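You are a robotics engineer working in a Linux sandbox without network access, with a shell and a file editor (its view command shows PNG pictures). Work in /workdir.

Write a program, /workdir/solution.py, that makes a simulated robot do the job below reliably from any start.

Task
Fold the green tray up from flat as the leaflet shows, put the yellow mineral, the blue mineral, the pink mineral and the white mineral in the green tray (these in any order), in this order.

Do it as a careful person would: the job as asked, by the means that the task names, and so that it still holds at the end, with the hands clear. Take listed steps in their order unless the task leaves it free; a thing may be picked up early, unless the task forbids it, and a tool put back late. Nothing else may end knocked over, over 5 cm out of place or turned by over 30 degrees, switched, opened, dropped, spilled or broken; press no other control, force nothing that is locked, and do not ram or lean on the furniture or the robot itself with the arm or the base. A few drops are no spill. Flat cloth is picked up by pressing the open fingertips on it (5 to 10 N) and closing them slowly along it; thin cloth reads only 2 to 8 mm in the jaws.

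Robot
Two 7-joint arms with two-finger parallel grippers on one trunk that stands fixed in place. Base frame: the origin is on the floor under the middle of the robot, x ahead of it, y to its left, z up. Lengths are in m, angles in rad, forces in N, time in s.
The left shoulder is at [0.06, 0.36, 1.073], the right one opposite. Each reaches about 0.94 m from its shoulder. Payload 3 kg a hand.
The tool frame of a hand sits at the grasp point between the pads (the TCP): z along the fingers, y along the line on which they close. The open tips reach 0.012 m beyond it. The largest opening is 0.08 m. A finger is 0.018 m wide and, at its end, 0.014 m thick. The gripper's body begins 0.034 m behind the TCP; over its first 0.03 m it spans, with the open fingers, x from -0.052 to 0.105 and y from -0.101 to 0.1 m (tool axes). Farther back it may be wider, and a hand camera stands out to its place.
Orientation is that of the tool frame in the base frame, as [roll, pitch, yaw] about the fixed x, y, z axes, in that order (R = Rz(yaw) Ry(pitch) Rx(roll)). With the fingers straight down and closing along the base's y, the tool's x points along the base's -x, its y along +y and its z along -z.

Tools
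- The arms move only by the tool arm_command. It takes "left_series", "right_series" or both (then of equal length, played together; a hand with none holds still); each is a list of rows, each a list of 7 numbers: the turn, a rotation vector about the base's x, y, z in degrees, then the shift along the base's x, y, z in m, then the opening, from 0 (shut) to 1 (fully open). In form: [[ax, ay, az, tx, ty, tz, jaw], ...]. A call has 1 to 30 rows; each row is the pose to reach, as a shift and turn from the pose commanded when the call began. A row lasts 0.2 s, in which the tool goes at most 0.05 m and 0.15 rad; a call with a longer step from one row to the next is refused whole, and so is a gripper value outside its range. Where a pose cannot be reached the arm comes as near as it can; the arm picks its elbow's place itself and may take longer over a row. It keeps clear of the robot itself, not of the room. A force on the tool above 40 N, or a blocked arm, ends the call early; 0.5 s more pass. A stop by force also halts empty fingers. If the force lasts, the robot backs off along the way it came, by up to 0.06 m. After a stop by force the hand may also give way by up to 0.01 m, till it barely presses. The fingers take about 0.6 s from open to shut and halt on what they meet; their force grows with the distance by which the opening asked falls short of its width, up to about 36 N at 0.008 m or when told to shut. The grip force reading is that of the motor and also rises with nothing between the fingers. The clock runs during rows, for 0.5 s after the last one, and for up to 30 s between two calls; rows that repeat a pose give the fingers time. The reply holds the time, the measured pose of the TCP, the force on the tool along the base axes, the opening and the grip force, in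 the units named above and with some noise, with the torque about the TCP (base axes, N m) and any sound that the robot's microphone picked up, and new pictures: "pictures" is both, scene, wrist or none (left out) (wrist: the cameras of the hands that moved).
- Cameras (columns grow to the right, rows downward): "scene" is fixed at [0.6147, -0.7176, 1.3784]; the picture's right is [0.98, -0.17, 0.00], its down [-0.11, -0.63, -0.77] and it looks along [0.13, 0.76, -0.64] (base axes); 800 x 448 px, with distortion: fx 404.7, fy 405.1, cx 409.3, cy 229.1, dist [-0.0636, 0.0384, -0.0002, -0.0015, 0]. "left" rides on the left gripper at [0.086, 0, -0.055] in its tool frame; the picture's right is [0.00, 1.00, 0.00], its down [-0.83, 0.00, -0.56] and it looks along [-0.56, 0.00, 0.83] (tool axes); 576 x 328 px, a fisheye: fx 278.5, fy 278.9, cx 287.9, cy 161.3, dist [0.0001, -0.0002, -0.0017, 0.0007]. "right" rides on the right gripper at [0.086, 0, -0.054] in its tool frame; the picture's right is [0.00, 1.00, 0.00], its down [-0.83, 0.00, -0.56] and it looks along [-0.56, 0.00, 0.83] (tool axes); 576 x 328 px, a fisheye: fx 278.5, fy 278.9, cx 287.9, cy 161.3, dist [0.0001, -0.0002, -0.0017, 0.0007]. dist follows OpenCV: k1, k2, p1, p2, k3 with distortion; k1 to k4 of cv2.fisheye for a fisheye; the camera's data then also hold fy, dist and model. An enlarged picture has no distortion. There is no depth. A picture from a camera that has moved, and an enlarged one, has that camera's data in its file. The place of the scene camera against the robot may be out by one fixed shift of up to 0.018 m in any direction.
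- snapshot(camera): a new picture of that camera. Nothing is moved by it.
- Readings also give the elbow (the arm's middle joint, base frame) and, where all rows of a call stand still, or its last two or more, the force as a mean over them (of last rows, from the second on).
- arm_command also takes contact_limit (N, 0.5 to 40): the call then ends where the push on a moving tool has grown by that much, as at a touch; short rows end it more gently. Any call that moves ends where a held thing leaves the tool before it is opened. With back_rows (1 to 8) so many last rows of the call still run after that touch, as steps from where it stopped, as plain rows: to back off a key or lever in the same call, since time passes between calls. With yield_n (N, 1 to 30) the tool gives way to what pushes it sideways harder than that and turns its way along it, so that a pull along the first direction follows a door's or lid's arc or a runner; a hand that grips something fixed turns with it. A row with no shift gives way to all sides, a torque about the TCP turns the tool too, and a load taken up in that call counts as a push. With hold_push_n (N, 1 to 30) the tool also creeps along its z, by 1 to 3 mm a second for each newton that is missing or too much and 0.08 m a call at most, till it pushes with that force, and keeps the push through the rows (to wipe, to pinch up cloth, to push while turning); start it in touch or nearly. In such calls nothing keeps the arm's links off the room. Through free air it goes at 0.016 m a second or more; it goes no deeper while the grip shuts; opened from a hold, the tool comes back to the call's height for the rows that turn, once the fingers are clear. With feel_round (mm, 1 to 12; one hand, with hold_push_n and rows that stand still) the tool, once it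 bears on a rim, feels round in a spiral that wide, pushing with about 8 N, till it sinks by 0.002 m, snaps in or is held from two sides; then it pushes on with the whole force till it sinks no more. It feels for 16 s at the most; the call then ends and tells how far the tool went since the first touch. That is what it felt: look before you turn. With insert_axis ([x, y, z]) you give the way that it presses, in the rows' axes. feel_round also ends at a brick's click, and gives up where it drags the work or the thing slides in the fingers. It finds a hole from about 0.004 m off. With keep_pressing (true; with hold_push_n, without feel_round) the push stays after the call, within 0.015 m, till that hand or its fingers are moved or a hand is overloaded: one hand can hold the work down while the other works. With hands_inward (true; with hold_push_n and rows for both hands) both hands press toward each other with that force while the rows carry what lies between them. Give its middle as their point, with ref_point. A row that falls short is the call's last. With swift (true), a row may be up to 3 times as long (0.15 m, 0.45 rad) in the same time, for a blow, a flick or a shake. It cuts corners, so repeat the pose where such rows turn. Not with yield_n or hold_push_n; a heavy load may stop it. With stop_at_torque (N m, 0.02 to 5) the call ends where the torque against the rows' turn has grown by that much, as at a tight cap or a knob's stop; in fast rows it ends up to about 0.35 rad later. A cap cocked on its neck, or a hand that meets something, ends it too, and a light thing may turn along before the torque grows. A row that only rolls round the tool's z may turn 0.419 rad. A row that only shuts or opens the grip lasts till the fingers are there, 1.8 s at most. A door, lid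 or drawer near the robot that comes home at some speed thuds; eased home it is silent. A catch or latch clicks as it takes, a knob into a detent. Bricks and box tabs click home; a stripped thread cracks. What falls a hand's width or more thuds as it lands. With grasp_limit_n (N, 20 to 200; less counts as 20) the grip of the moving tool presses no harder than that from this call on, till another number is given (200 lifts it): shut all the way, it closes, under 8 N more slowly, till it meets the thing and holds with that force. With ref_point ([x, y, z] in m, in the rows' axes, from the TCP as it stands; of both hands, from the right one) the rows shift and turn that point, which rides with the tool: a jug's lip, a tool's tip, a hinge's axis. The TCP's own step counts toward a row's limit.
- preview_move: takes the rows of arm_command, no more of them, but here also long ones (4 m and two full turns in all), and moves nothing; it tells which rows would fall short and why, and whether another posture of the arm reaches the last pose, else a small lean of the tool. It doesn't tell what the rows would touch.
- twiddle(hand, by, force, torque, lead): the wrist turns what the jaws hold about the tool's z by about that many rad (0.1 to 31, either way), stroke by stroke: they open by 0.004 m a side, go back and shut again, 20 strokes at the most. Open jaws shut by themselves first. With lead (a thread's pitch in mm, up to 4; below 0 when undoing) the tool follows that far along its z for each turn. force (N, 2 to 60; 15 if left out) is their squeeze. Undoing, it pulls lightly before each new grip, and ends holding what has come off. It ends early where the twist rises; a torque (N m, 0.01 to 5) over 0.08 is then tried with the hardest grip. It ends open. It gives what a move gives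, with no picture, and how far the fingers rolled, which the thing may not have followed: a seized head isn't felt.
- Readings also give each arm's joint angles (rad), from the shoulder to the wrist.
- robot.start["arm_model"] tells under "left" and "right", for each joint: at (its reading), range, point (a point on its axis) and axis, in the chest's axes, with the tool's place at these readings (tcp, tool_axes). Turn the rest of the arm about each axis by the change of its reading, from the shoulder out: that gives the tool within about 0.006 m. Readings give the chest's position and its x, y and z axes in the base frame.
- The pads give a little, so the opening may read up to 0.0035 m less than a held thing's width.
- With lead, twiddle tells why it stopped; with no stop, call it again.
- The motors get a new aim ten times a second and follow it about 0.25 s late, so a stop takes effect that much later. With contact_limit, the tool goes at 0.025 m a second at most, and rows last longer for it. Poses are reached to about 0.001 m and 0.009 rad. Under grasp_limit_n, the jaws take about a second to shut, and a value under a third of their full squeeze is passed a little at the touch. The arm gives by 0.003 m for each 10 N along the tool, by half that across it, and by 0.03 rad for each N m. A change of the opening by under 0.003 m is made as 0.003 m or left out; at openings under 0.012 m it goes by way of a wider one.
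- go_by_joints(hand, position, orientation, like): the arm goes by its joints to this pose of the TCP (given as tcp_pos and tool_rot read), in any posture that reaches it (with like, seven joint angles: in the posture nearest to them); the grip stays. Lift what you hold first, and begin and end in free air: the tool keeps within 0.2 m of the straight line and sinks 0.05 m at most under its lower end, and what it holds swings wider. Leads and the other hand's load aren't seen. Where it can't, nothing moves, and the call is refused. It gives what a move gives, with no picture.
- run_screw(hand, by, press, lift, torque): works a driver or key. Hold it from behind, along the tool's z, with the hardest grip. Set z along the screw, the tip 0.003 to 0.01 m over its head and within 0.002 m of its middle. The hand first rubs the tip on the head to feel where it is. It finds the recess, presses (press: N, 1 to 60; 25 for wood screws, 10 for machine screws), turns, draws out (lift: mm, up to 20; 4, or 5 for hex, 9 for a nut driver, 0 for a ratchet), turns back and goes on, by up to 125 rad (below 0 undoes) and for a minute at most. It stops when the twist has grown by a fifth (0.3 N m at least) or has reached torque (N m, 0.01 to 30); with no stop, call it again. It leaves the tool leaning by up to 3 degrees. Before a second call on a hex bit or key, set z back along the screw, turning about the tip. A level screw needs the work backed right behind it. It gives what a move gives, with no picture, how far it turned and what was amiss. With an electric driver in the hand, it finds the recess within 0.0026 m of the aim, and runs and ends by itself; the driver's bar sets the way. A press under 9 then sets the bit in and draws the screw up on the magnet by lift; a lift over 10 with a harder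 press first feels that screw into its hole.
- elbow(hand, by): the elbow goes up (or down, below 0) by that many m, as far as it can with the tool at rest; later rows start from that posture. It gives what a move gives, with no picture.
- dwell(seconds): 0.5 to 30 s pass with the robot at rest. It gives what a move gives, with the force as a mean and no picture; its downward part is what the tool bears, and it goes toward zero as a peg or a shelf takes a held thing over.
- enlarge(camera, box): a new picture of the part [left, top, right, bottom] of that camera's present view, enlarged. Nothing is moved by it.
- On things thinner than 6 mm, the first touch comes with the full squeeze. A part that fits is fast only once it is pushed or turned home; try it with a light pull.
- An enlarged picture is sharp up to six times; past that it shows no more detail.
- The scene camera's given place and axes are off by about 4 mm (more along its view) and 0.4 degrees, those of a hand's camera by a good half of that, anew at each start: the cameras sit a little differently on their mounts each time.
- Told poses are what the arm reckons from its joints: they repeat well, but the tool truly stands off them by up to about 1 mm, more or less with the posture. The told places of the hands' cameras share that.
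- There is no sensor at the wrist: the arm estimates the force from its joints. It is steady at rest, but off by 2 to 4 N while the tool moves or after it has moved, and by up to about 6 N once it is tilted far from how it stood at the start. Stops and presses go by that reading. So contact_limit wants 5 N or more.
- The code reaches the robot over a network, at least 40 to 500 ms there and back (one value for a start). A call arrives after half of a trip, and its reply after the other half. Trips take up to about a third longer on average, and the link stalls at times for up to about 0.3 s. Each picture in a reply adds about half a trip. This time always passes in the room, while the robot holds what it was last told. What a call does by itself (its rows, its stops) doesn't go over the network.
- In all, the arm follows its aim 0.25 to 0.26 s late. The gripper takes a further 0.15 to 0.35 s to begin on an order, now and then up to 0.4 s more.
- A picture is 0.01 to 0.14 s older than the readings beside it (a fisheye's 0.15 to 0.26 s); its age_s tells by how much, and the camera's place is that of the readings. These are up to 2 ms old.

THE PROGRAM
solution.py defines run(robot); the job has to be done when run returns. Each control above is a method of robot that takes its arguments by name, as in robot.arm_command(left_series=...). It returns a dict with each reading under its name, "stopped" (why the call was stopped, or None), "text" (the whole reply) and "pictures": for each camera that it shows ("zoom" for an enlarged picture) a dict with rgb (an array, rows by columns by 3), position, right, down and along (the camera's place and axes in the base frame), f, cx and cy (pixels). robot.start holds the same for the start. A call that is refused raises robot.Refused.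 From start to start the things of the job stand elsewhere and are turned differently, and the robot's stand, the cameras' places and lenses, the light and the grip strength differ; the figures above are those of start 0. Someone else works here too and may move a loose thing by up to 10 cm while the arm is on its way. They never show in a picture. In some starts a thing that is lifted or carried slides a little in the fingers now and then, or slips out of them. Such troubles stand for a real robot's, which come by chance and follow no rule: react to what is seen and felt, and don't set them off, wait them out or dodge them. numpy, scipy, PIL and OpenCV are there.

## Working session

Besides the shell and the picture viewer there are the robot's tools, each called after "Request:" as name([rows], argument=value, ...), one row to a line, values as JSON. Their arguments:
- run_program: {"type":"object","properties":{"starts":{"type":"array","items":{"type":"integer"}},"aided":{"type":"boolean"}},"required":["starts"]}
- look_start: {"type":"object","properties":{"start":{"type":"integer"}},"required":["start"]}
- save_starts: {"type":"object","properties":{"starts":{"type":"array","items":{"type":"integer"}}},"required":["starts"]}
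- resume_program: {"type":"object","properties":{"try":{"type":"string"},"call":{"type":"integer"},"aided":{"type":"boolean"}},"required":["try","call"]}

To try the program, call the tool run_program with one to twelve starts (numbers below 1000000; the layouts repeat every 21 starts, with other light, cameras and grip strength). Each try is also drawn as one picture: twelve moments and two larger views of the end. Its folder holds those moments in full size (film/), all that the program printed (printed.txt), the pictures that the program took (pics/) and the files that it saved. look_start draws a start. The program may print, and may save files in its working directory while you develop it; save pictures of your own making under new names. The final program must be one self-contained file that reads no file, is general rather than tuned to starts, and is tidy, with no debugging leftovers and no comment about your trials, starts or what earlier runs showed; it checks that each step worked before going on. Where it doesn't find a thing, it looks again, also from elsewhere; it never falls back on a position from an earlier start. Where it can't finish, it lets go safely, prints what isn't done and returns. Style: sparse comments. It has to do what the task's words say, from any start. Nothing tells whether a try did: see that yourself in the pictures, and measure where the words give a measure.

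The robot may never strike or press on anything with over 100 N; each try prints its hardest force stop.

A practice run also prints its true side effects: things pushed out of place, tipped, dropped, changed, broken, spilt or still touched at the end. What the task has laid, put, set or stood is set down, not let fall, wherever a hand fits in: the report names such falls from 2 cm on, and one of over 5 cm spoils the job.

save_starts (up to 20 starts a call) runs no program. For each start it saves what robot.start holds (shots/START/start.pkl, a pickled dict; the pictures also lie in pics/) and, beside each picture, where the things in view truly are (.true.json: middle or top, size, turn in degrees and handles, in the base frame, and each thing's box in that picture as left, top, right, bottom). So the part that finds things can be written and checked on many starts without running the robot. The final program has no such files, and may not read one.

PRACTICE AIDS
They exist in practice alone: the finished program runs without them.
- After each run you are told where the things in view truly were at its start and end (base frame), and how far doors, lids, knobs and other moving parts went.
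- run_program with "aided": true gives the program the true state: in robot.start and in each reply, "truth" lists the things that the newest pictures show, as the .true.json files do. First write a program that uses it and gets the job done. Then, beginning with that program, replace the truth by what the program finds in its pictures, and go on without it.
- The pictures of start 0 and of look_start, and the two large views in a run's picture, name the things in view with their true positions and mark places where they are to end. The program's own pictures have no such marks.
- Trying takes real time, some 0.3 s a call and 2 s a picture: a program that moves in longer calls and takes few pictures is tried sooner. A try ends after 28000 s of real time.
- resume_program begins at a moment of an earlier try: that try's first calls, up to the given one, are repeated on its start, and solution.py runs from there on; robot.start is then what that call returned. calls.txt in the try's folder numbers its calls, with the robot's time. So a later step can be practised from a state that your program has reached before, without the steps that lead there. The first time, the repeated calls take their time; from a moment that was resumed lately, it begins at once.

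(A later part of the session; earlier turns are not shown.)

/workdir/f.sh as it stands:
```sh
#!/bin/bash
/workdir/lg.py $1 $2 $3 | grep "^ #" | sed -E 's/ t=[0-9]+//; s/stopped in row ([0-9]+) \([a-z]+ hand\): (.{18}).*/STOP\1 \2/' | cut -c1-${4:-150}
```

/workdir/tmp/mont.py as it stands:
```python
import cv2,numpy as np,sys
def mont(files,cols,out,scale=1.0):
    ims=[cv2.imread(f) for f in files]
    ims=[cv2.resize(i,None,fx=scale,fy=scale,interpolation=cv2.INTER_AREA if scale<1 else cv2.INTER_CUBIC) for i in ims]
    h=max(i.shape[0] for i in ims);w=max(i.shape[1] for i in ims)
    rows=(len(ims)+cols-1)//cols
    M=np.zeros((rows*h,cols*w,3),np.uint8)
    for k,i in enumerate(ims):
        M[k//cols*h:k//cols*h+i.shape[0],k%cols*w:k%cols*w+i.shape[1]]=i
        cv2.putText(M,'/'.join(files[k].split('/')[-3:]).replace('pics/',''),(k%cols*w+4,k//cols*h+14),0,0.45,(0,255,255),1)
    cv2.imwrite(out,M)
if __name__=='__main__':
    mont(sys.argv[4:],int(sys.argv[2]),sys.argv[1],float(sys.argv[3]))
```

Request:
run_program(starts=[0,2,3,4,6,7], aided=true)

```text
start 0: the program ran to its end; ended at 48 s after 16 calls; force stops 0; side effects: none; picture: runs/050_start0/film.png
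truly, at the start (base frame, m): green tray middle [0.706, -0.057, 0.741], turned -87.0 degrees; yellow mineral middle [0.582, 0.138, 0.758], turned -100.0 degrees; green tray inside top [0.71, -0.057, 0.743], turned -87.0 degrees; blue mineral middle [0.725, 0.27, 0.759], turned -111.0 degrees; pink mineral middle [0.621, -0.37, 0.759], turned -134.0 degrees; white mineral middle [0.807, -0.287, 0.759], turned -75.0 degrees; green tray left front ear middle [0.617, 0.055, 0.741], turned to 0.0 degrees (shut 90.0, open 0.0); green tray left inner wall middle [0.698, 0.114, 0.741], turned to 0.0 degrees (shut 90.0, open 0.0); green tray left wall top middle [0.7, 0.087, 0.741], turned to 0.0 degrees (shut 90.0, open 0.0); green tray left outer wall middle [0.701, 0.06, 0.741], turned to 0.0 degrees (shut 90.0, open 0.0); green tray right front ear middle [0.627, -0.178, 0.741], turned to 0.0 degrees (shut 90.0, open 0.0); green tray left back ear middle [0.785, 0.063, 0.741], turned to 0.0 degrees (shut 90.0, open 0.0); green tray front wall middle [0.621, -0.061, 0.741], turned to 0.0 degrees (shut 90.0, open 0.0); green tray right wall top middle [0.713, -0.202, 0.741], turned to 0.0 degrees (shut 90.0, open 0.0); green tray right inner wall middle [0.714, -0.229, 0.741], turned to 0.0 degrees (shut 90.0, open 0.0); green tray right outer wall middle [0.712, -0.175, 0.741], turned to 0.0 degrees (shut 90.0, open 0.0)
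truly, at the end (base frame, m): green tray middle [0.706, -0.057, 0.741], turned -87.0 degrees; yellow mineral middle [0.582, 0.138, 0.758], turned -100.0 degrees; green tray inside top [0.71, -0.057, 0.743], turned -87.0 degrees; blue mineral middle [0.725, 0.27, 0.759], turned -111.0 degrees; pink mineral middle [0.621, -0.37, 0.759], turned -134.0 degrees; white mineral middle [0.807, -0.287, 0.759], turned -75.0 degrees; green tray left front ear middle [0.617, 0.055, 0.742], turned to 0.0 degrees (shut 90.0, open 0.0); green tray right front ear middle [0.627, -0.178, 0.742], turned to 0.0 degrees (shut 90.0, open 0.0); green tray front wall middle [0.621, -0.061, 0.742], turned to 0.0 degrees (shut 90.0, open 0.0); green tray left inner wall middle [0.699, 0.114, 0.742], turned to -0.0 degrees (shut 90.0, open 0.0); green tray left wall top middle [0.7, 0.087, 0.742], turned to -0.0 degrees (shut 90.0, open 0.0); green tray left outer wall middle [0.701, 0.06, 0.742], turned to 0.0 degrees (shut 90.0, open 0.0); green tray right outer wall middle [0.712, -0.175, 0.742], turned to 0.0 degrees (shut 90.0, open 0.0); green tray right wall top middle [0.713, -0.202, 0.742], turned to -0.0 degrees (shut 90.0, open 0.0); green tray right inner wall middle [0.714, -0.229, 0.742], turned to -0.0 degrees (shut 90.0, open 0.0); green tray left back ear middle [0.785, 0.063, 0.742], turned to 0.0 degrees (shut 90.0, open 0.0)
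truly, parts that move: green tray left front ear turns from 90 (shut) to 0 (open) degrees: 0 at the start, 0 to 0 on the way, 0 at the end; green tray left inner wall turns from 90 (shut) to 0 (open) degrees: 0 at the start, 0 to 0 on the way, -0 at the end; green tray left wall top turns from 90 (shut) to 0 (open) degrees: 0 at the start, 0 to 0 on the way, -0 at the end; green tray left outer wall turns from 90 (shut) to 0 (open) degrees: 0 at the start, 0 to 0 on the way, 0 at the end; green tray right front ear turns from 90 (shut) to 0 (open) degrees: 0 at the start, 0 to 0 on the way, 0 at the end; green tray left back ear turns from 90 (shut) to 0 (open) degrees: 0 at the start, 0 to 0 on the way, 0 at the end; green tray front wall turns from 90 (shut) to 0 (open) degrees: 0 at the start, 0 to 0 on the way, 0 at the end; green tray right wall top turns from 90 (shut) to 0 (open) degrees: 0 at the start, 0 to 0 on the way, -0 at the end
Not done: cannot find the blue mineral.

start 2: the program ran to its end; ended at 790 s after 298 calls; force stops 0; side effects: none; picture: runs/050_start2/film.png
truly, at the start (base frame, m): green tray middle [0.693, -0.039, 0.741], turned -54.0 degrees; yellow mineral middle [0.628, 0.283, 0.758], turned -55.0 degrees; green tray inside top [0.696, -0.036, 0.743], turned -54.0 degrees; blue mineral middle [0.854, 0.174, 0.759], turned -137.0 degrees; pink mineral middle [0.648, -0.35, 0.759], turned -105.0 degrees; white mineral middle [0.752, -0.311, 0.759], turned -91.0 degrees; green tray right front ear middle [0.694, -0.183, 0.741], turned to 0.0 degrees (shut 90.0, open 0.0); green tray left inner wall middle [0.591, 0.1, 0.741], turned to 0.0 degrees (shut 90.0, open 0.0); green tray front wall middle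 [0.624, -0.089, 0.741], turned to 0.0 degrees (shut 90.0, open 0.0); green tray left wall top middle [0.607, 0.078, 0.741], turned to 0.0 degrees (shut 90.0, open 0.0); green tray left back ear middle [0.692, 0.105, 0.741], turned to 0.0 degrees (shut 90.0, open 0.0); green tray left outer wall middle [0.623, 0.056, 0.741], turned to 0.0 degrees (shut 90.0, open 0.0); green tray left front ear middle [0.556, 0.006, 0.741], turned to 0.0 degrees (shut 90.0, open 0.0); green tray right outer wall middle [0.763, -0.133, 0.741], turned to 0.0 degrees (shut 90.0, open 0.0); green tray right wall top middle [0.779, -0.155, 0.741], turned to 0.0 degrees (shut 90.0, open 0.0); green tray back wall middle [0.762, 0.012, 0.741], turned to -0.0 degrees (shut 90.0, open 0.0)
truly, at the end (base frame, m): green tray middle [0.617, -0.044, 0.741], turned -90.0 degrees; yellow mineral middle [0.645, -0.045, 0.761], turned -90.0 degrees; green tray inside top [0.621, -0.044, 0.743], turned -90.0 degrees; blue mineral middle [0.595, -0.045, 0.762], turned 180.0 degrees; pink mineral middle [0.616, -0.092, 0.762], turned -1.0 degrees; white mineral middle [0.618, 0.007, 0.762], turned -2.0 degrees; green tray right wall top middle [0.617, -0.134, 0.79], turned to 89.4 degrees (shut 90.0, open 0.0); green tray left wall top middle [0.618, 0.046, 0.79], turned to 87.8 degrees (shut 90.0, open 0.0); green tray right outer wall middle [0.617, -0.138, 0.766], turned to 89.4 degrees (shut 90.0, open 0.0); green tray right inner wall middle [0.617, -0.13, 0.766], turned to 89.8 degrees (shut 90.0, open 0.0); green tray left outer wall middle [0.618, 0.05, 0.766], turned to 89.4 degrees (shut 90.0, open 0.0); green tray left inner wall middle [0.618, 0.042, 0.766], turned to 91.3 degrees (shut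 90.0, open 0.0); green tray front wall middle [0.556, -0.044, 0.766], turned to 89.4 degrees (shut 90.0, open 0.0); green tray back wall middle [0.679, -0.044, 0.766], turned to 89.4 degrees (shut 90.0, open 0.0)
truly, parts that move: green tray right front ear turns from 90 (shut) to 0 (open) degrees: 0 at the start, -18.6 to 155.2 on the way, 89.5 at the end; green tray left inner wall turns from 90 (shut) to 0 (open) degrees: 0 at the start, 0 to 110.1 on the way, 91.3 at the end; green tray front wall turns from 90 (shut) to 0 (open) degrees: 0 at the start, -0.3 to 142.6 on the way, 89.4 at the end; green tray left wall top turns from 90 (shut) to 0 (open) degrees: 0 at the start, 0 to 99.1 on the way, 87.8 at the end; green tray left back ear turns from 90 (shut) to 0 (open) degrees: 0 at the start, -23.1 to 148.9 on the way, 89.5 at the end; green tray left outer wall turns from 90 (shut) to 0 (open) degrees: 0 at the start, 0 to 90.9 on the way, 89.4 at the end; green tray left front ear turns from 90 (shut) to 0 (open) degrees: 0 at the start, -18.6 to 157.1 on the way, 89.5 at the end; green tray right outer wall turns from 90 (shut) to 0 (open) degrees: 0 at the start, 0 to 90.6 on the way, 89.4 at the end
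The tray is folded and holds all four minerals.

start 3: the program ran to its end; ended at 890 s after 340 calls; force stops 1, the hardest at 40 N; side effects: none; picture: runs/050_start3/film.png
truly, at the start (base frame, m): green tray middle [0.693, -0.068, 0.741], turned -76.0 degrees; yellow mineral middle [0.687, 0.262, 0.758], turned -109.0 degrees; green tray inside top [0.697, -0.067, 0.743], turned -76.0 degrees; blue mineral middle [0.802, 0.241, 0.759], turned -131.0 degrees; pink mineral middle [0.594, -0.311, 0.759], turned -77.0 degrees; white mineral middle [0.756, -0.284, 0.759], turned -97.0 degrees; green tray left inner wall middle [0.652, 0.099, 0.741], turned to 0.0 degrees (shut 90.0, open 0.0); green tray left wall top middle [0.659, 0.072, 0.741], turned to 0.0 degrees (shut 90.0, open 0.0); green tray left front ear middle [0.583, 0.025, 0.741], turned to 0.0 degrees (shut 90.0, open 0.0); green tray left outer wall middle [0.665, 0.046, 0.741], turned to 0.0 degrees (shut 90.0, open 0.0); green tray right front ear middle [0.638, -0.202, 0.741], turned to 0.0 degrees (shut 90.0, open 0.0); green tray left back ear middle [0.747, 0.065, 0.741], turned to 0.0 degrees (shut 90.0, open 0.0); green tray right inner wall middle [0.733, -0.235, 0.741], turned to 0.0 degrees (shut 90.0, open 0.0); green tray right wall top middle [0.727, -0.209, 0.741], turned to 0.0 degrees (shut 90.0, open 0.0); green tray right outer wall middle [0.72, -0.183, 0.741], turned to 0.0 degrees (shut 90.0, open 0.0); green tray front wall middle [0.609, -0.089, 0.741], turned to 0.0 degrees (shut 90.0, open 0.0)
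truly, at the end (base frame, m): green tray middle [0.621, -0.045, 0.741], turned -90.0 degrees; yellow mineral middle [0.648, -0.044, 0.761], turned -92.0 degrees; green tray inside top [0.625, -0.045, 0.743], turned -90.0 degrees; blue mineral middle [0.594, -0.044, 0.762], turned -88.0 degrees; pink mineral middle [0.622, -0.098, 0.762], turned 1.0 degrees; white mineral middle [0.622, 0.002, 0.762], turned -1.0 degrees; green tray right wall top middle [0.62, -0.135, 0.79], turned to 89.0 degrees (shut 90.0, open 0.0); green tray left wall top middle [0.622, 0.045, 0.79], turned to 88.4 degrees (shut 90.0, open 0.0); green tray right outer wall middle [0.62, -0.138, 0.766], turned to 89.4 degrees (shut 90.0, open 0.0); green tray right inner wall middle [0.62, -0.131, 0.766], turned to 90.1 degrees (shut 90.0, open 0.0); green tray left outer wall middle [0.622, 0.049, 0.766], turned to 89.4 degrees (shut 90.0, open 0.0); green tray left inner wall middle [0.622, 0.042, 0.766], turned to 90.7 degrees (shut 90.0, open 0.0); green tray front wall middle [0.559, -0.044, 0.766], turned to 89.4 degrees (shut 90.0, open 0.0); green tray back wall middle [0.683, -0.045, 0.766], turned to 89.4 degrees (shut 90.0, open 0.0)
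truly, parts that move: green tray left inner wall turns from 90 (shut) to 0 (open) degrees: 0 at the start, 0 to 108.9 on the way, 90.7 at the end; green tray left wall top turns from 90 (shut) to 0 (open) degrees: 0 at the start, 0 to 99 on the way, 88.4 at the end; green tray left front ear turns from 90 (shut) to 0 (open) degrees: 0 at the start, -18.8 to 154.8 on the way, 89.5 at the end; green tray left outer wall turns from 90 (shut) to 0 (open) degrees: 0 at the start, 0 to 91.5 on the way, 89.4 at the end; green tray right front ear turns from 90 (shut) to 0 (open) degrees: 0 at the start, -18.8 to 154.4 on the way, 89.5 at the end; green tray left back ear turns from 90 (shut) to 0 (open) degrees: 0 at the start, -18.6 to 151.3 on the way, 89.5 at the end; green tray right inner wall turns from 90 (shut) to 0 (open) degrees: 0 at the start, -0.1 to 106.6 on the way, 90.1 at the end; green tray right wall top turns from 90 (shut) to 0 (open) degrees: 0 at the start, -0.1 to 99.7 on the way, 89 at the end
Trying to move the yellow mineral aside: the jaws have not got its base.
Trying to raise the front wall: a hand met something.
Trying to put the blue mineral in the tray: what the hand held got away.
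The tray is folded and holds all four minerals.

start 4: the program ran to its end; ended at 836 s after 318 calls; force stops 0; side effects: none; picture: runs/050_start4/film.png
truly, at the start (base frame, m): green tray middle [0.671, -0.047, 0.741], turned -64.0 degrees; yellow mineral middle [0.561, 0.251, 0.758], turned -87.0 degrees; green tray inside top [0.674, -0.046, 0.743], turned -64.0 degrees; blue mineral middle [0.685, 0.202, 0.759], turned -92.0 degrees; pink mineral middle [0.601, -0.291, 0.759], turned -88.0 degrees; white mineral middle [0.681, -0.305, 0.759], turned -62.0 degrees; green tray right front ear middle [0.646, -0.189, 0.741], turned to 0.0 degrees (shut 90.0, open 0.0); green tray left inner wall middle [0.595, 0.107, 0.741], turned to 0.0 degrees (shut 90.0, open 0.0); green tray right inner wall middle [0.746, -0.202, 0.741], turned to 0.0 degrees (shut 90.0, open 0.0); green tray right wall top middle [0.734, -0.177, 0.741], turned to 0.0 degrees (shut 90.0, open 0.0); green tray left wall top middle [0.607, 0.083, 0.741], turned to 0.0 degrees (shut 90.0, open 0.0); green tray right outer wall middle [0.722, -0.153, 0.741], turned to 0.0 degrees (shut 90.0, open 0.0); green tray left outer wall middle [0.619, 0.058, 0.741], turned to 0.0 degrees (shut 90.0, open 0.0); green tray left back ear middle [0.695, 0.095, 0.741], turned to 0.0 degrees (shut 90.0, open 0.0); green tray left front ear middle [0.543, 0.02, 0.741], turned to 0.0 degrees (shut 90.0, open 0.0); green tray front wall middle [0.594, -0.085, 0.741], turned to 0.0 degrees (shut 90.0, open 0.0)
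truly, at the end (base frame, m): green tray middle [0.62, -0.042, 0.741], turned -90.0 degrees; yellow mineral middle [0.647, -0.042, 0.761], turned -89.0 degrees; green tray inside top [0.624, -0.042, 0.743], turned -90.0 degrees; blue mineral middle [0.592, -0.042, 0.762], turned -11.0 degrees; pink mineral middle [0.62, -0.093, 0.762], turned 1.0 degrees; white mineral middle [0.621, 0.01, 0.762], turned 90.0 degrees; green tray right wall top middle [0.62, -0.132, 0.79], turned to 89.3 degrees (shut 90.0, open 0.0); green tray left wall top middle [0.62, 0.048, 0.79], turned to 88.4 degrees (shut 90.0, open 0.0); green tray right outer wall middle [0.62, -0.135, 0.766], turned to 89.4 degrees (shut 90.0, open 0.0); green tray right inner wall middle [0.62, -0.128, 0.766], turned to 89.8 degrees (shut 90.0, open 0.0); green tray left outer wall middle [0.62, 0.052, 0.766], turned to 89.4 degrees (shut 90.0, open 0.0); green tray left inner wall middle [0.62, 0.045, 0.766], turned to 90.7 degrees (shut 90.0, open 0.0); green tray front wall middle [0.558, -0.042, 0.766], turned to 89.4 degrees (shut 90.0, open 0.0); green tray back wall middle [0.682, -0.042, 0.766], turned to 89.4 degrees (shut 90.0, open 0.0)
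truly, parts that move: green tray right front ear turns from 90 (shut) to 0 (open) degrees: 0 at the start, -17.6 to 153.4 on the way, 89.5 at the end; green tray left inner wall turns from 90 (shut) to 0 (open) degrees: 0 at the start, 0 to 108.4 on the way, 90.7 at the end; green tray right inner wall turns from 90 (shut) to 0 (open) degrees: 0 at the start, 0 to 106.2 on the way, 89.8 at the end; green tray right wall top turns from 90 (shut) to 0 (open) degrees: 0 at the start, 0 to 98.8 on the way, 89.3 at the end; green tray left wall top turns from 90 (shut) to 0 (open) degrees: 0 at the start, 0 to 98.9 on the way, 88.4 at the end; green tray right outer wall turns from 90 (shut) to 0 (open) degrees: 0 at the start, 0 to 90.6 on the way, 89.4 at the end; green tray left outer wall turns from 90 (shut) to 0 (open) degrees: 0 at the start, 0 to 91.4 on the way, 89.4 at the end; green tray left back ear turns from 90 (shut) to 0 (open) degrees: 0 at the start, -22.1 to 152.5 on the way, 89.5 at the end
Trying to put the blue mineral in the tray: what the hand held got away.
The tray is folded and holds all four minerals.

start 6: the program ran to its end; ended at 924 s after 309 calls; force stops 1, the hardest at 40 N; side effects: none; picture: runs/050_start6/film.png
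truly, at the start (base frame, m): green tray middle [0.673, -0.03, 0.741], turned -119.0 degrees; yellow mineral middle [0.679, 0.297, 0.758], turned -45.0 degrees; green tray inside top [0.677, -0.032, 0.743], turned -119.0 degrees; blue mineral middle [0.775, 0.282, 0.759], turned -76.0 degrees; pink mineral middle [0.579, -0.336, 0.759], turned -99.0 degrees; white mineral middle [0.858, -0.262, 0.759], turned -40.0 degrees; green tray right inner wall middle [0.589, -0.18, 0.741], turned to 0.0 degrees (shut 90.0, open 0.0); green tray right wall top middle [0.603, -0.156, 0.741], turned to 0.0 degrees (shut 90.0, open 0.0); green tray right outer wall middle [0.616, -0.132, 0.741], turned to 0.0 degrees (shut 90.0, open 0.0); green tray right front ear middle [0.543, -0.091, 0.741], turned to 0.0 degrees (shut 90.0, open 0.0); green tray right back ear middle [0.69, -0.173, 0.741], turned to 0.0 degrees (shut 90.0, open 0.0); green tray front wall middle [0.599, 0.012, 0.741], turned to 0.0 degrees (shut 90.0, open 0.0); green tray back wall middle [0.748, -0.072, 0.741], turned to -0.0 degrees (shut 90.0, open 0.0); green tray left outer wall middle [0.731, 0.073, 0.741], turned to 0.0 degrees (shut 90.0, open 0.0); green tray left front ear middle [0.657, 0.113, 0.741], turned to 0.0 degrees (shut 90.0, open 0.0); green tray left back ear middle [0.804, 0.031, 0.741], turned to 0.0 degrees (shut 90.0, open 0.0)
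truly, at the end (base frame, m): green tray middle [0.62, -0.04, 0.741], turned -91.0 degrees; yellow mineral middle [0.648, -0.039, 0.761], turned -1.0 degrees; green tray inside top [0.624, -0.04, 0.743], turned -91.0 degrees; blue mineral middle [0.594, -0.039, 0.762], turned -91.0 degrees; pink mineral middle [0.621, -0.091, 0.762], turned 0.0 degrees; white mineral middle [0.621, 0.008, 0.762], turned 89.0 degrees; green tray right wall top middle [0.619, -0.13, 0.79], turned to 89.6 degrees (shut 90.0, open 0.0); green tray left wall top middle [0.621, 0.05, 0.79], turned to 88.1 degrees (shut 90.0, open 0.0); green tray right outer wall middle [0.619, -0.134, 0.766], turned to 89.4 degrees (shut 90.0, open 0.0); green tray right inner wall middle [0.619, -0.127, 0.766], turned to 89.5 degrees (shut 90.0, open 0.0); green tray left outer wall middle [0.621, 0.053, 0.766], turned to 89.4 degrees (shut 90.0, open 0.0); green tray left inner wall middle [0.621, 0.046, 0.766], turned to 91.0 degrees (shut 90.0, open 0.0); green tray front wall middle [0.558, -0.04, 0.766], turned to 89.4 degrees (shut 90.0, open 0.0); green tray back wall middle [0.682, -0.041, 0.766], turned to 89.4 degrees (shut 90.0, open 0.0)
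truly, parts that move: green tray right inner wall turns from 90 (shut) to 0 (open) degrees: 0 at the start, 0 to 106.8 on the way, 89.5 at the end; green tray right wall top turns from 90 (shut) to 0 (open) degrees: 0 at the start, 0 to 99 on the way, 89.6 at the end; green tray right outer wall turns from 90 (shut) to 0 (open) degrees: 0 at the start, 0 to 90.6 on the way, 89.4 at the end; green tray right front ear turns from 90 (shut) to 0 (open) degrees: 0 at the start, -19.7 to 155.3 on the way, 89.5 at the end; green tray right back ear turns from 90 (shut) to 0 (open) degrees: 0 at the start, -20.7 to 149.8 on the way, 89.5 at the end; green tray front wall turns from 90 (shut) to 0 (open) degrees: 0 at the start, -0.3 to 143 on the way, 89.4 at the end; green tray back wall turns from 90 (shut) to 0 (open) degrees: -0 at the start, -0 to 143.4 on the way, 89.4 at the end; green tray left outer wall turns from 90 (shut) to 0 (open) degrees: 0 at the start, 0 to 91.1 on the way, 89.4 at the end
Trying to raise the front wall: a hand met something.
Trying to put the pink mineral in the tray: the jaws have not got its base.
The tray is folded and holds all four minerals.

start 7: the program ran to its end; ended at 786 s after 301 calls; force stops 1, the hardest at 40 N; side effects: none; picture: runs/050_start7/film.png
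truly, at the start (base frame, m): green tray middle [0.72, -0.08, 0.741], turned -92.0 degrees; yellow mineral middle [0.63, 0.228, 0.758], turned -90.0 degrees; green tray inside top [0.724, -0.08, 0.743], turned -92.0 degrees; blue mineral middle [0.769, 0.227, 0.759], turned -110.0 degrees; pink mineral middle [0.606, -0.298, 0.759], turned -61.0 degrees; white mineral middle [0.748, -0.335, 0.759], turned -39.0 degrees; green tray right front ear middle [0.632, -0.194, 0.741], turned to 0.0 degrees (shut 90.0, open 0.0); green tray right inner wall middle [0.714, -0.252, 0.741], turned to 0.0 degrees (shut 90.0, open 0.0); green tray right wall top middle [0.715, -0.225, 0.741], turned to 0.0 degrees (shut 90.0, open 0.0); green tray right outer wall middle [0.716, -0.198, 0.741], turned to 0.0 degrees (shut 90.0, open 0.0); green tray left front ear middle [0.639, 0.039, 0.741], turned to 0.0 degrees (shut 90.0, open 0.0); green tray front wall middle [0.634, -0.078, 0.741], turned to 0.0 degrees (shut 90.0, open 0.0); green tray left inner wall middle [0.726, 0.091, 0.741], turned to 0.0 degrees (shut 90.0, open 0.0); green tray left wall top middle [0.725, 0.064, 0.741], turned to 0.0 degrees (shut 90.0, open 0.0); green tray left outer wall middle [0.724, 0.037, 0.741], turned to 0.0 degrees (shut 90.0, open 0.0); green tray right back ear middle [0.8, -0.2, 0.741], turned to 0.0 degrees (shut 90.0, open 0.0)
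truly, at the end (base frame, m): green tray middle [0.615, -0.041, 0.741], turned -91.0 degrees; yellow mineral middle [0.643, -0.04, 0.761], turned -92.0 degrees; green tray inside top [0.619, -0.041, 0.743], turned -91.0 degrees; blue mineral middle [0.589, -0.039, 0.762], turned -93.0 degrees; pink mineral middle [0.614, -0.089, 0.762], turned -1.0 degrees; white mineral middle [0.617, 0.01, 0.762], turned 90.0 degrees; green tray right wall top middle [0.613, -0.131, 0.79], turned to 89.3 degrees (shut 90.0, open 0.0); green tray left wall top middle [0.616, 0.049, 0.79], turned to 88.1 degrees (shut 90.0, open 0.0); green tray right outer wall middle [0.613, -0.134, 0.766], turned to 89.4 degrees (shut 90.0, open 0.0); green tray right inner wall middle [0.613, -0.127, 0.766], turned to 89.9 degrees (shut 90.0, open 0.0); green tray left outer wall middle [0.616, 0.053, 0.766], turned to 89.4 degrees (shut 90.0, open 0.0); green tray left inner wall middle [0.616, 0.046, 0.766], turned to 91.1 degrees (shut 90.0, open 0.0); green tray front wall middle [0.553, -0.04, 0.766], turned to 89.4 degrees (shut 90.0, open 0.0); green tray back wall middle [0.676, -0.042, 0.766], turned to 89.4 degrees (shut 90.0, open 0.0)
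truly, parts that move: green tray right front ear turns from 90 (shut) to 0 (open) degrees: 0 at the start, -11.2 to 157 on the way, 89.5 at the end; green tray right inner wall turns from 90 (shut) to 0 (open) degrees: 0 at the start, 0 to 107.3 on the way, 89.9 at the end; green tray right wall top turns from 90 (shut) to 0 (open) degrees: 0 at the start, 0 to 98.8 on the way, 89.3 at the end; green tray right outer wall turns from 90 (shut) to 0 (open) degrees: 0 at the start, 0 to 90.6 on the way, 89.4 at the end; green tray left front ear turns from 90 (shut) to 0 (open) degrees: 0 at the start, -11.2 to 154.3 on the way, 89.5 at the end; green tray front wall turns from 90 (shut) to 0 (open) degrees: 0 at the start, -0.3 to 139.8 on the way, 89.4 at the end; green tray left inner wall turns from 90 (shut) to 0 (open) degrees: 0 at the start, 0 to 110.5 on the way, 91.1 at the end; green tray left wall top turns from 90 (shut) to 0 (open) degrees: 0 at the start, 0 to 99.1 on the way, 88.1 at the end
Trying to raise the front wall: a hand met something.
The tray is folded and holds all four minerals.
```

```bash
cd /workdir && cat lg.py | head -40; ./lg.py 050 | cut -c1-200 | grep -E "^==|\[|V[5-9]|V1"; cat runs/050_start0/log.txt | cut -c1-150 | tail -8; ls runs/050_start0/pics
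```

```text
#!/usr/bin/env python3
import sys,re,glob
# lg.py RUNGLOB [from_call to_call]
for d in sorted(glob.glob('/workdir/runs/'+sys.argv[1]+'*')):
    L=open(d+'/log.txt').read().split('\n'); print('==',d.split('/')[-1])
    if len(sys.argv)>2:
        a,b=int(sys.argv[2]),int(sys.argv[3]); n=0
        for l in L:
            m=re.match(r'\s+#(\d+)',l)
            if m: n=int(m.group(1))
            if a<=n<=b: print(re.sub(r' +',' ',l.replace(' -0 ',' 0 ').replace(' -0 ',' 0 ').replace('arm_c ',''))[:230])
        continue
    o=''
    for i,l in enumerate(L):
        if l.startswith('STEP'):
            if o: print(o)
            o=re.sub(r' after call (\d+).*',r' #\1',l[5:]).replace('the ','').replace(' mineral','').replace("slide blank to table's edge",'slide')
        elif l.startswith('AIM'): o+=' aim'+l[l.index(']')+1:]
        elif l.startswith('LOOK'):
            m=re.match(r'LOOK views=(\d+) cpu=\S+ (\S+) est (.*)',l); est=[int(x) for x in m.group(3).split()[:12]]
            x,y,yaw=map(float,m.group(2).split(','))
            o+=' > %.3f,%.3f,%.0f'%(x,y,yaw)+(' V'+m.group(1) if m.group(1)!='2' else '')
            tr=None
            if i+1<len(L) and L[i+1].lstrip().startswith('err'):
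                w=L[i+1].split(); tr=w[3:15]; e=[abs(float(v)) for v in w[1].split(',')]
                if max(e)>2.5: o+=' ERR'+w[1]
                for mm in re.finditer(r'(\w)\([^|]*\|(\d+) t(\d+)\)',L[i+1]):
                    if int(mm.group(2))>15 or int(mm.group(3))>5: o+=' %s:e%s,t%s'%mm.groups()
            names='F B LF LB RF RB Lo Lt Li Ro Rt Ri'.split()
            cur={n:(e,tr[k] if tr else '-') for k,(n,e) in enumerate(zip(names,est))}
            prev=globals().get('prev') if 'TABLE' not in L[min(i+1,len(L)-1)]+L[min(i+2,len(L)-1)] else None
            for n,(e,t) in cur.items():
                pe,pt=prev[n] if prev else (0,'0')
                if abs(e-pe)>6 or (t!='-' and (abs(int(t)-e)>10 or (pt!='-' and abs(int(t)-int(pt))>6))): o+=' %s=%d'%(n,e)+('/'+t if t!='-' else '')
            prev=cur
        elif l.startswith('TABLE'): o='top,front,right,left='+','.join('%.4f'%float(v) for v in re.findall(r'float64\(([-\d.e]+)\)',l))+o
        elif re.match(r'\s+#',l):
            n=l.split()[0]
            if 'REACH' in l: o+=' [%s %s]'%(n,l[l.index('REACH')-6:][:100])
            if 'passed its limit' in l: o+=' [%s 40N]'%n
== 050_start0
== 050_start2
move blue aside #13 aim 42 24.0 [-2.1  2.6] -1.0 > 0.692,-0.038,36
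move yellow aside #24 aim 33 32.0 [-1.5  0.9] -2.0 > 0.693,-0.040,37
move pink aside #35 aim -15 -14.0 [-2.8  0.6] 0.0 > 0.693,-0.039,36
roll left end in #167 [#193 click, click] > 0.616,-0.045,-1 V4 Lo=88/89 Lt=90/88 Li=90/91
roll right end in #217 [#233 lost] [#238 click, click] > 0.617,-0.044,-1 V4 Ro=88/89 Rt=89/89 Ri=90/90
put yellow in tray #250 aim 3 2.0 [-0.8  0.6] 1.0 > 0.617,-0.045,-1 V4
put blue in tray #262 aim 3 2.0 [-5.6  2.3] 1.0 > 0.617,-0.044,-1 V4
put pink in tray #274 aim -3 -2.0 [-2.1  2.6] -2.0 > 0.617,-0.043,-1 V4
put white in tray #286 aim 0 0.0 [-0.7  0.9] 1.0 > 0.617,-0.045,-1 V4
== 050_start3
move yellow aside #13 aim -18 -18.0 [ 12.3 -51.7] 2.0 > 0.694,-0.069,14
move pink aside #21 aim 12 12.0 [-0.   0.1] -1.0 > 0.694,-0.069,14
move white aside #32 aim -6 -6.0 [ 1.4 -0.3] 1.0 > 0.694,-0.068,14
raise front wall #82 [#92 40N] > 0.608,-0.034,-48 F=58/58
roll left end in #184 [#200 lost] [#210 click, click] > 0.617,-0.044,-0 V4 Lo=85/89 Lt=90/88 Li=90/91
roll right end in #248 [#269 click, click] > 0.621,-0.045,-0 V4 LF=101/90 Ro=87/89 Rt=89/89 Ri=90/90
put yellow in tray #281 aim -21 -20.0 [ 1.3 -1.7] 0.0 > 0.622,-0.044,-0 V4 LF=102/90
put blue in tray #293 aim -42 -24.0 [2.  0.7] -1.0 [#300 lost] > 0.621,-0.045,-0 V4 LF=103/90
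put blue in tray #304 aim 36 24.0 [1. 0.] -1.0 > 0.621,-0.045,-1 V4 LF=103/90
put pink in tray #316 aim 0 0.0 [0.7 0. ] -1.0 > 0.621,-0.046,-1 V4 LF=104/90
put white in tray #328 aim 0 0.0 [ 1.1 -1.4] 1.0 > 0.622,-0.045,-1 V4 LF=105/90 LB=88/90
== 050_start4
move yellow aside #13 aim 3 2.0 [0.  0.9] 0.0 > 0.671,-0.047,26
move blue aside #24 aim 0 0.0 [ 0.7 -0.1] 2.0 > 0.671,-0.046,26
move pink aside #35 aim 0 0.0 [ 1.4 -0.4] -2.0 > 0.671,-0.046,26
move white aside #46 aim 27 -62.0 [0.1 0.2] -1.0 > 0.671,-0.046,26
roll left end in #177 [#201 click, click] > 0.618,-0.042,0 V4 Lo=88/89 Lt=90/88 Li=90/91
roll right end in #225 [#246 click, click] > 0.620,-0.042,-0 V4 Ro=88/89 Rt=90/89 Ri=90/90
put yellow in tray #258 aim 0 0.0 [0.4 0.9] -1.0 > 0.621,-0.042,-0 V4
put blue in tray #270 aim 0 0.0 [-0.2 -0.4] 1.0 [#277 lost] > 0.621,-0.042,-0 V4 b:e3,t88
put blue in tray #281 aim 24 24.0 [-0.4  5.2] 9.0 > 0.620,-0.042,-0 V4 b:e4,t88
put pink in tray #294 aim 0 0.0 [ 1.1 -0.1] -1.0 > 0.621,-0.043,-0 V4 b:e4,t88
put white in tray #306 aim 0 0.0 [-2.7 -0.1] 0.0 > 0.621,-0.041,-0 V4 b:e4,t88
== 050_start6
move white aside #13 aim -42 -24.0 [-0.3 -0.4] -2.0 > 0.673,-0.030,-29
move yellow aside #24 aim -45 -44.0 [0.3 0.5] 0.0 > 0.673,-0.031,-29
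move pink aside #35 aim -9 -8.0 [ 0.3 -1.2] 0.0 > 0.673,-0.030,-29
raise front wall #71 [#81 40N] > 0.608,-0.030,-46 F=69/69
roll left end in #172 [#196 click, click] > 0.620,-0.042,-0 V4 LF=110/90 Lo=89/89 Lt=94/88 Li=92/91
roll right end in #219 [#240 click, click] > 0.620,-0.040,-0 V4 Ro=88/89 Rt=89/90 Ri=90/90
put yellow in tray #252 aim 0 0.0 [0.  0.2] 1.0 > 0.620,-0.040,-1 V4
put blue in tray #264 aim 15 14.0 [-0.4 -0.5] 1.0 > 0.620,-0.039,-0 V4
put pink in tray #276 aim 0 0.0 [ 1.3 -1.2] 0.0 > 0.621,-0.040,-0 V4
put pink in tray #285 aim 3 2.0 [ 1.  -0.9] 0.0 > 0.620,-0.040,-1 V4
put white in tray #297 aim 0 0.0 [ 0.3 -1.6] 1.0 > 0.620,-0.040,-0 V4
== 050_start7
move yellow aside #13 aim 0 0.0 [1.5 0.1] 0.0 > 0.721,-0.081,-2
move pink aside #24 aim 27 26.0 [0.2 0.8] -2.0 > 0.720,-0.080,-2
raise front wall #67 [#71 40N] > 0.584,-0.019,-49
roll left end in #164 [#182 lost] [#196 click, click] > 0.615,-0.040,-0 V4 Lo=89/89 Lt=90/88 Li=90/91
roll right end in #220 [#238 lost] [#241 click, click] > 0.615,-0.041,-1 V4 Ro=89/89 Rt=89/89 Ri=90/90
put yellow in tray #253 aim 0 0.0 [0.1 2.5] 0.0 > 0.615,-0.041,-1 V4
put blue in tray #265 aim -18 -18.0 [-0.8 -0.9] 2.0 > 0.615,-0.039,-1 V4
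put pink in tray #277 aim 3 2.0 [-0.1  1.1] 1.0 > 0.615,-0.041,-1 V4
put white in tray #289 aim -42 -42.0 [0.2 0.4] -3.0 > 0.615,-0.041,-1 V4
    #9 t=24 arm_c L11 z=218.8 F=-2,0,1 g=80.0 R11 z=302.3 F=-2,-1,-1 g=80.0 |   0   0   0   0   0   0   0  -0  -0   0   -   - @0.706,-0.057,3 t0 
    #10 t=28 arm_c L14 z=165.3 F=0,1,0 g=80.0 R14 z=302.2 F=-1,-1,-1 g=80.0 |   0   0   0   -   0   0   0  -0   -   0  -0  -0 @0.706,-0.057,3 t0 
    #11 t=31 arm_c L11 z=302.4 F=1,-1,1 g=80.0 R11 z=218.9 F=-1,-2,1 g=80.0 |   0   0   0   0   0   0   0   -   -   0  -0  -0 @0.706,-0.057,3 t0 
    #12 t=34 arm_c L14 z=302.5 F=-0,-0,0 g=80.0 R14 z=165.1 F=-2,-3,-0 g=80.0 |   0   0   0   0   0   -   0  -0  -0   0  -0   - @0.706,-0.057,3 t0 
    #13 t=40 arm_c L9 z=303.0 F=1,2,0 g=80.0 R9 z=302.7 F=-1,-1,-1 g=80.0 |   0   -   0   -   0   0   0  -0  -0   0  -0  -0 @0.706,-0.057,3 t0 
    #14 t=44 arm_c L6 z=304.2 F=-2,-1,-2 g=80.0 R6 z=303.5 F=-1,-2,-1 g=80.0 |   -   -   0   0   0   0   0  -0  -0   0  -0  -0 @0.706,-0.057,3 t0 
    #15 t=45 arm_c L5 z=302.9 F=1,-0,-1 g=80.0 R5 z=302.5 F=-2,-1,0 g=80.0 |   -   -   0   0   0   0   0  -0  -0   0  -0  -0 @0.706,-0.057,3 t0 
    #16 t=48 arm_c L9 z=302.7 F=-1,0,0 g=80.0 R9 z=304.0 F=-1,-2,-0 g=80.0 |   0   -   0   0   0   -   0  -0  -0   0  -0  -0 @0.706,-0.057,3 t0 
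000_left.json
000_left.png
000_right.json
000_right.png
000_scene.json
000_scene.png
001_left.json
001_left.png
001_right.json
001_right.png
010_left.json
010_left.png
010_right.json
010_right.png
012_left.json
012_left.png
012_right.json
012_right.png
013_left.json
013_left.png
013_right.json
013_right.png
015_left.json
015_left.png
015_right.json
015_right.png
016_left.json
016_left.png
016_right.json
016_right.png
018_left.json
018_left.png
018_right.json
018_right.png
020_left.json
020_left.png
020_right.json
020_right.png
021_left.json
021_left.png
021_right.json
021_right.png
023_left.json
023_left.png
023_right.json
023_right.png
```

```bash
cd /workdir && ./f.sh 050_start3 86 96 170; ./f.sh 050_start6 76 83 170; ./f.sh 050_start7 66 74 170; ./f.sh 050_start6 277 282 100; python3 tmp/mont.py tmp/m1.png 3 1 runs/050_start0/pics/{018,020,021,023}_left.png runs/050_start0/pics/{020,021}_right.png
```

```text
 #86 R4 z=4.0 F=-5,-5,17 g=56.3 | 0 24 0 0 0 0 1 0 - 1 0 - @0.582,-0.016,-49 t0 
 #87 L4 z=21.9 F=-1,2,-1 g=8.1 (R 17) | 0 24 0 0 0 0 1 0 - 1 0 - @0.582,-0.015,-49 t0 
 #88 L11 z=-28.2 F=-1,1,1 g=8.1 (R 18) | 0 24 0 0 0 0 1 0 - 1 0 - @0.582,-0.015,-49 t0 
 #89 L30 z=13.9 F=0,2,-0 g=8.1 (R 16) | 46 24 0 0 0 0 1 0 - 1 0 - @0.582,-0.016,-49 t0 
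 #90 L1 z=9.2 F=-0,2,2 g=8.1 (R 16) | 46 24 0 0 0 0 1 0 - 1 0 - @0.582,-0.016,-49 t0 
 #91 R14 z=3.9 F=-6,-4,16 g=56.4 | 46 24 0 0 0 0 1 0 - 1 0 - @0.582,-0.016,-49 t0 
 #92 L21 z=31.4 F=-2,2,-1 g=8.1 | 75 24 0 0 0 0 0 0 - 0 0 - @0.603,-0.033,-46 t0 STOP17 passed its limit a
 #93 L3 z=31.2 F=-0,1,-3 g=23.0 | 71 24 0 0 0 0 0 - - 0 0 0 @0.607,-0.034,-47 t0 
 #94 L5 z=85.7 F=1,2,0 g=23.1 | 58 24 0 0 0 0 0 0 - 0 0 - @0.607,-0.034,-47 t0 
 #95 R3 z=4.2 F=2,0,1 g=71.0 | 58 24 0 0 0 0 0 0 - 0 0 - @0.607,-0.034,-47 t0 
 #96 R5 z=63.6 F=2,1,-1 g=71.0 | 58 24 0 0 0 0 0 0 - 0 0 - @0.607,-0.034,-47 t0 
 #76 L3 z=21.8 F=1,-2,4 g=7.7 (R 16) | 0 24 0 0 0 0 1 0 - 1 0 - @0.585,-0.016,-49 t0 
 #77 L11 z=-28.2 F=2,-1,4 g=7.7 (R 17) | 0 24 0 0 0 0 1 0 - 1 0 - @0.585,-0.016,-49 t0 
 #78 L30 z=14.1 F=-1,-1,4 g=7.7 (R 15) | 46 24 0 0 0 0 1 0 - 1 0 - @0.585,-0.016,-49 t0 
 #79 L1 z=9.5 F=-1,-1,3 g=7.7 (R 15) | 46 24 0 0 0 0 1 0 - 1 0 - @0.585,-0.016,-49 t0 
 #80 R14 z=3.8 F=-3,-2,13 g=55.8 | 45 24 - 0 0 0 1 0 - 1 0 0 @0.586,-0.016,-49 t0 
 #81 L21 z=27.9 F=-0,-3,4 g=7.7 | 131 24 -1 0 -1 0 0 - - 0 0 0 @0.588,-0.018,-49 t0 STOP20 passed its limit a
 #82 L3 z=27.7 F=-1,-4,4 g=22.6 | 125 24 -1 0 -1 0 0 - - 0 0 0 @0.595,-0.019,-49 t0 
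 #83 L5 z=79.8 F=1,-2,0 g=22.6 | 69 24 -1 0 -1 0 0 0 - 0 0 - @0.608,-0.030,-46 t0 
 #66 R8 z=55.6 F=2,0,0 g=55.8 | 0 24 0 0 0 0 1 - - 1 0 0 @0.583,-0.020,-48 t0 
 #67 L21 z=303.2 F=0,-2,-0 g=79.9 R21 z=303.6 F=0,-1,0 g=78.8 | 0 24 0 - - 0 1 0 0 1 0 0 @0.583,-0.020,-48 t0 
 #68 L18 z=102.3 F=1,-2,0 g=7.9 R18 z=135.1 F=0,-1,-0 g=57.6 | 0 24 0 0 0 0 1 0 - 1 0 - @0.583,-0.020,-48 t0 
 #69 R3 z=65.0 F=-0,0,-0 g=57.6 | 0 24 0 0 0 0 1 0 - 1 0 - @0.583,-0.020,-48 t0 
 #70 R11 z=12.6 F=0,0,1 g=57.6 | 0 24 0 0 0 0 1 0 - 1 0 - @0.583,-0.020,-48 t0 
 #71 R4 z=4.9 F=1,0,0 g=54.7 | 0 24 0 0 0 0 1 0 - 1 0 - @0.584,-0.019,-48 t0 STOP4 passed its limit a
 #72 L3 z=102.4 F=-1,-2,2 g=23.0 | 0 24 0 0 0 0 1 0 - 1 0 - @0.584,-0.019,-48 t0 
 #73 L5 z=156.5 F=-1,0,0 g=23.0 | 0 24 0 0 0 0 1 0 - 1 0 - @0.584,-0.019,-48 t0 
 #74 R3 z=4.9 F=1,0,-0 g=69.8 | 0 24 0 0 0 0 1 0 - 1 0 - @0.584,-0.019,-48 t0 
 #277 L5 z=303.6 F=1,-2,2 g=79.8 | 89 89 - - 90 90 89 88 91 89 90 90 @0.620,-0.040,-1 t0 
 #278 R8 z=90.7 F=-2,-1,-3 g=80.0 | 89 89 - 90 90 90 89 88 - 89 90 90 @0.620,-0.040,-1 t0 
 #279 R4 z=55.9 F=-1,0,-3 g=65.9 | 89 89 - 90 90 90 89 88 - 89 90 90 @0.620,-0.040,-1 t0 
 #280 R11 z=5.3 F=0,0,-2 g=65.9 | 89 89 - 90 90 90 89 88 - 89 90 90 @0.620,-0.040,-1 t0 
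 #281 R3 z=5.4 F=0,0,-3 g=0.0 | 89 89 - 90 90 90 89 88 - 89 90 90 @0.620,-0.040,-1 t0 
 #282 R3 z=5.4 F=1,0,-3 g=15.0 | 89 89 - 90 90 90 89 88 - 89 90 90 @0.620,-0.040,-1 t0 
```

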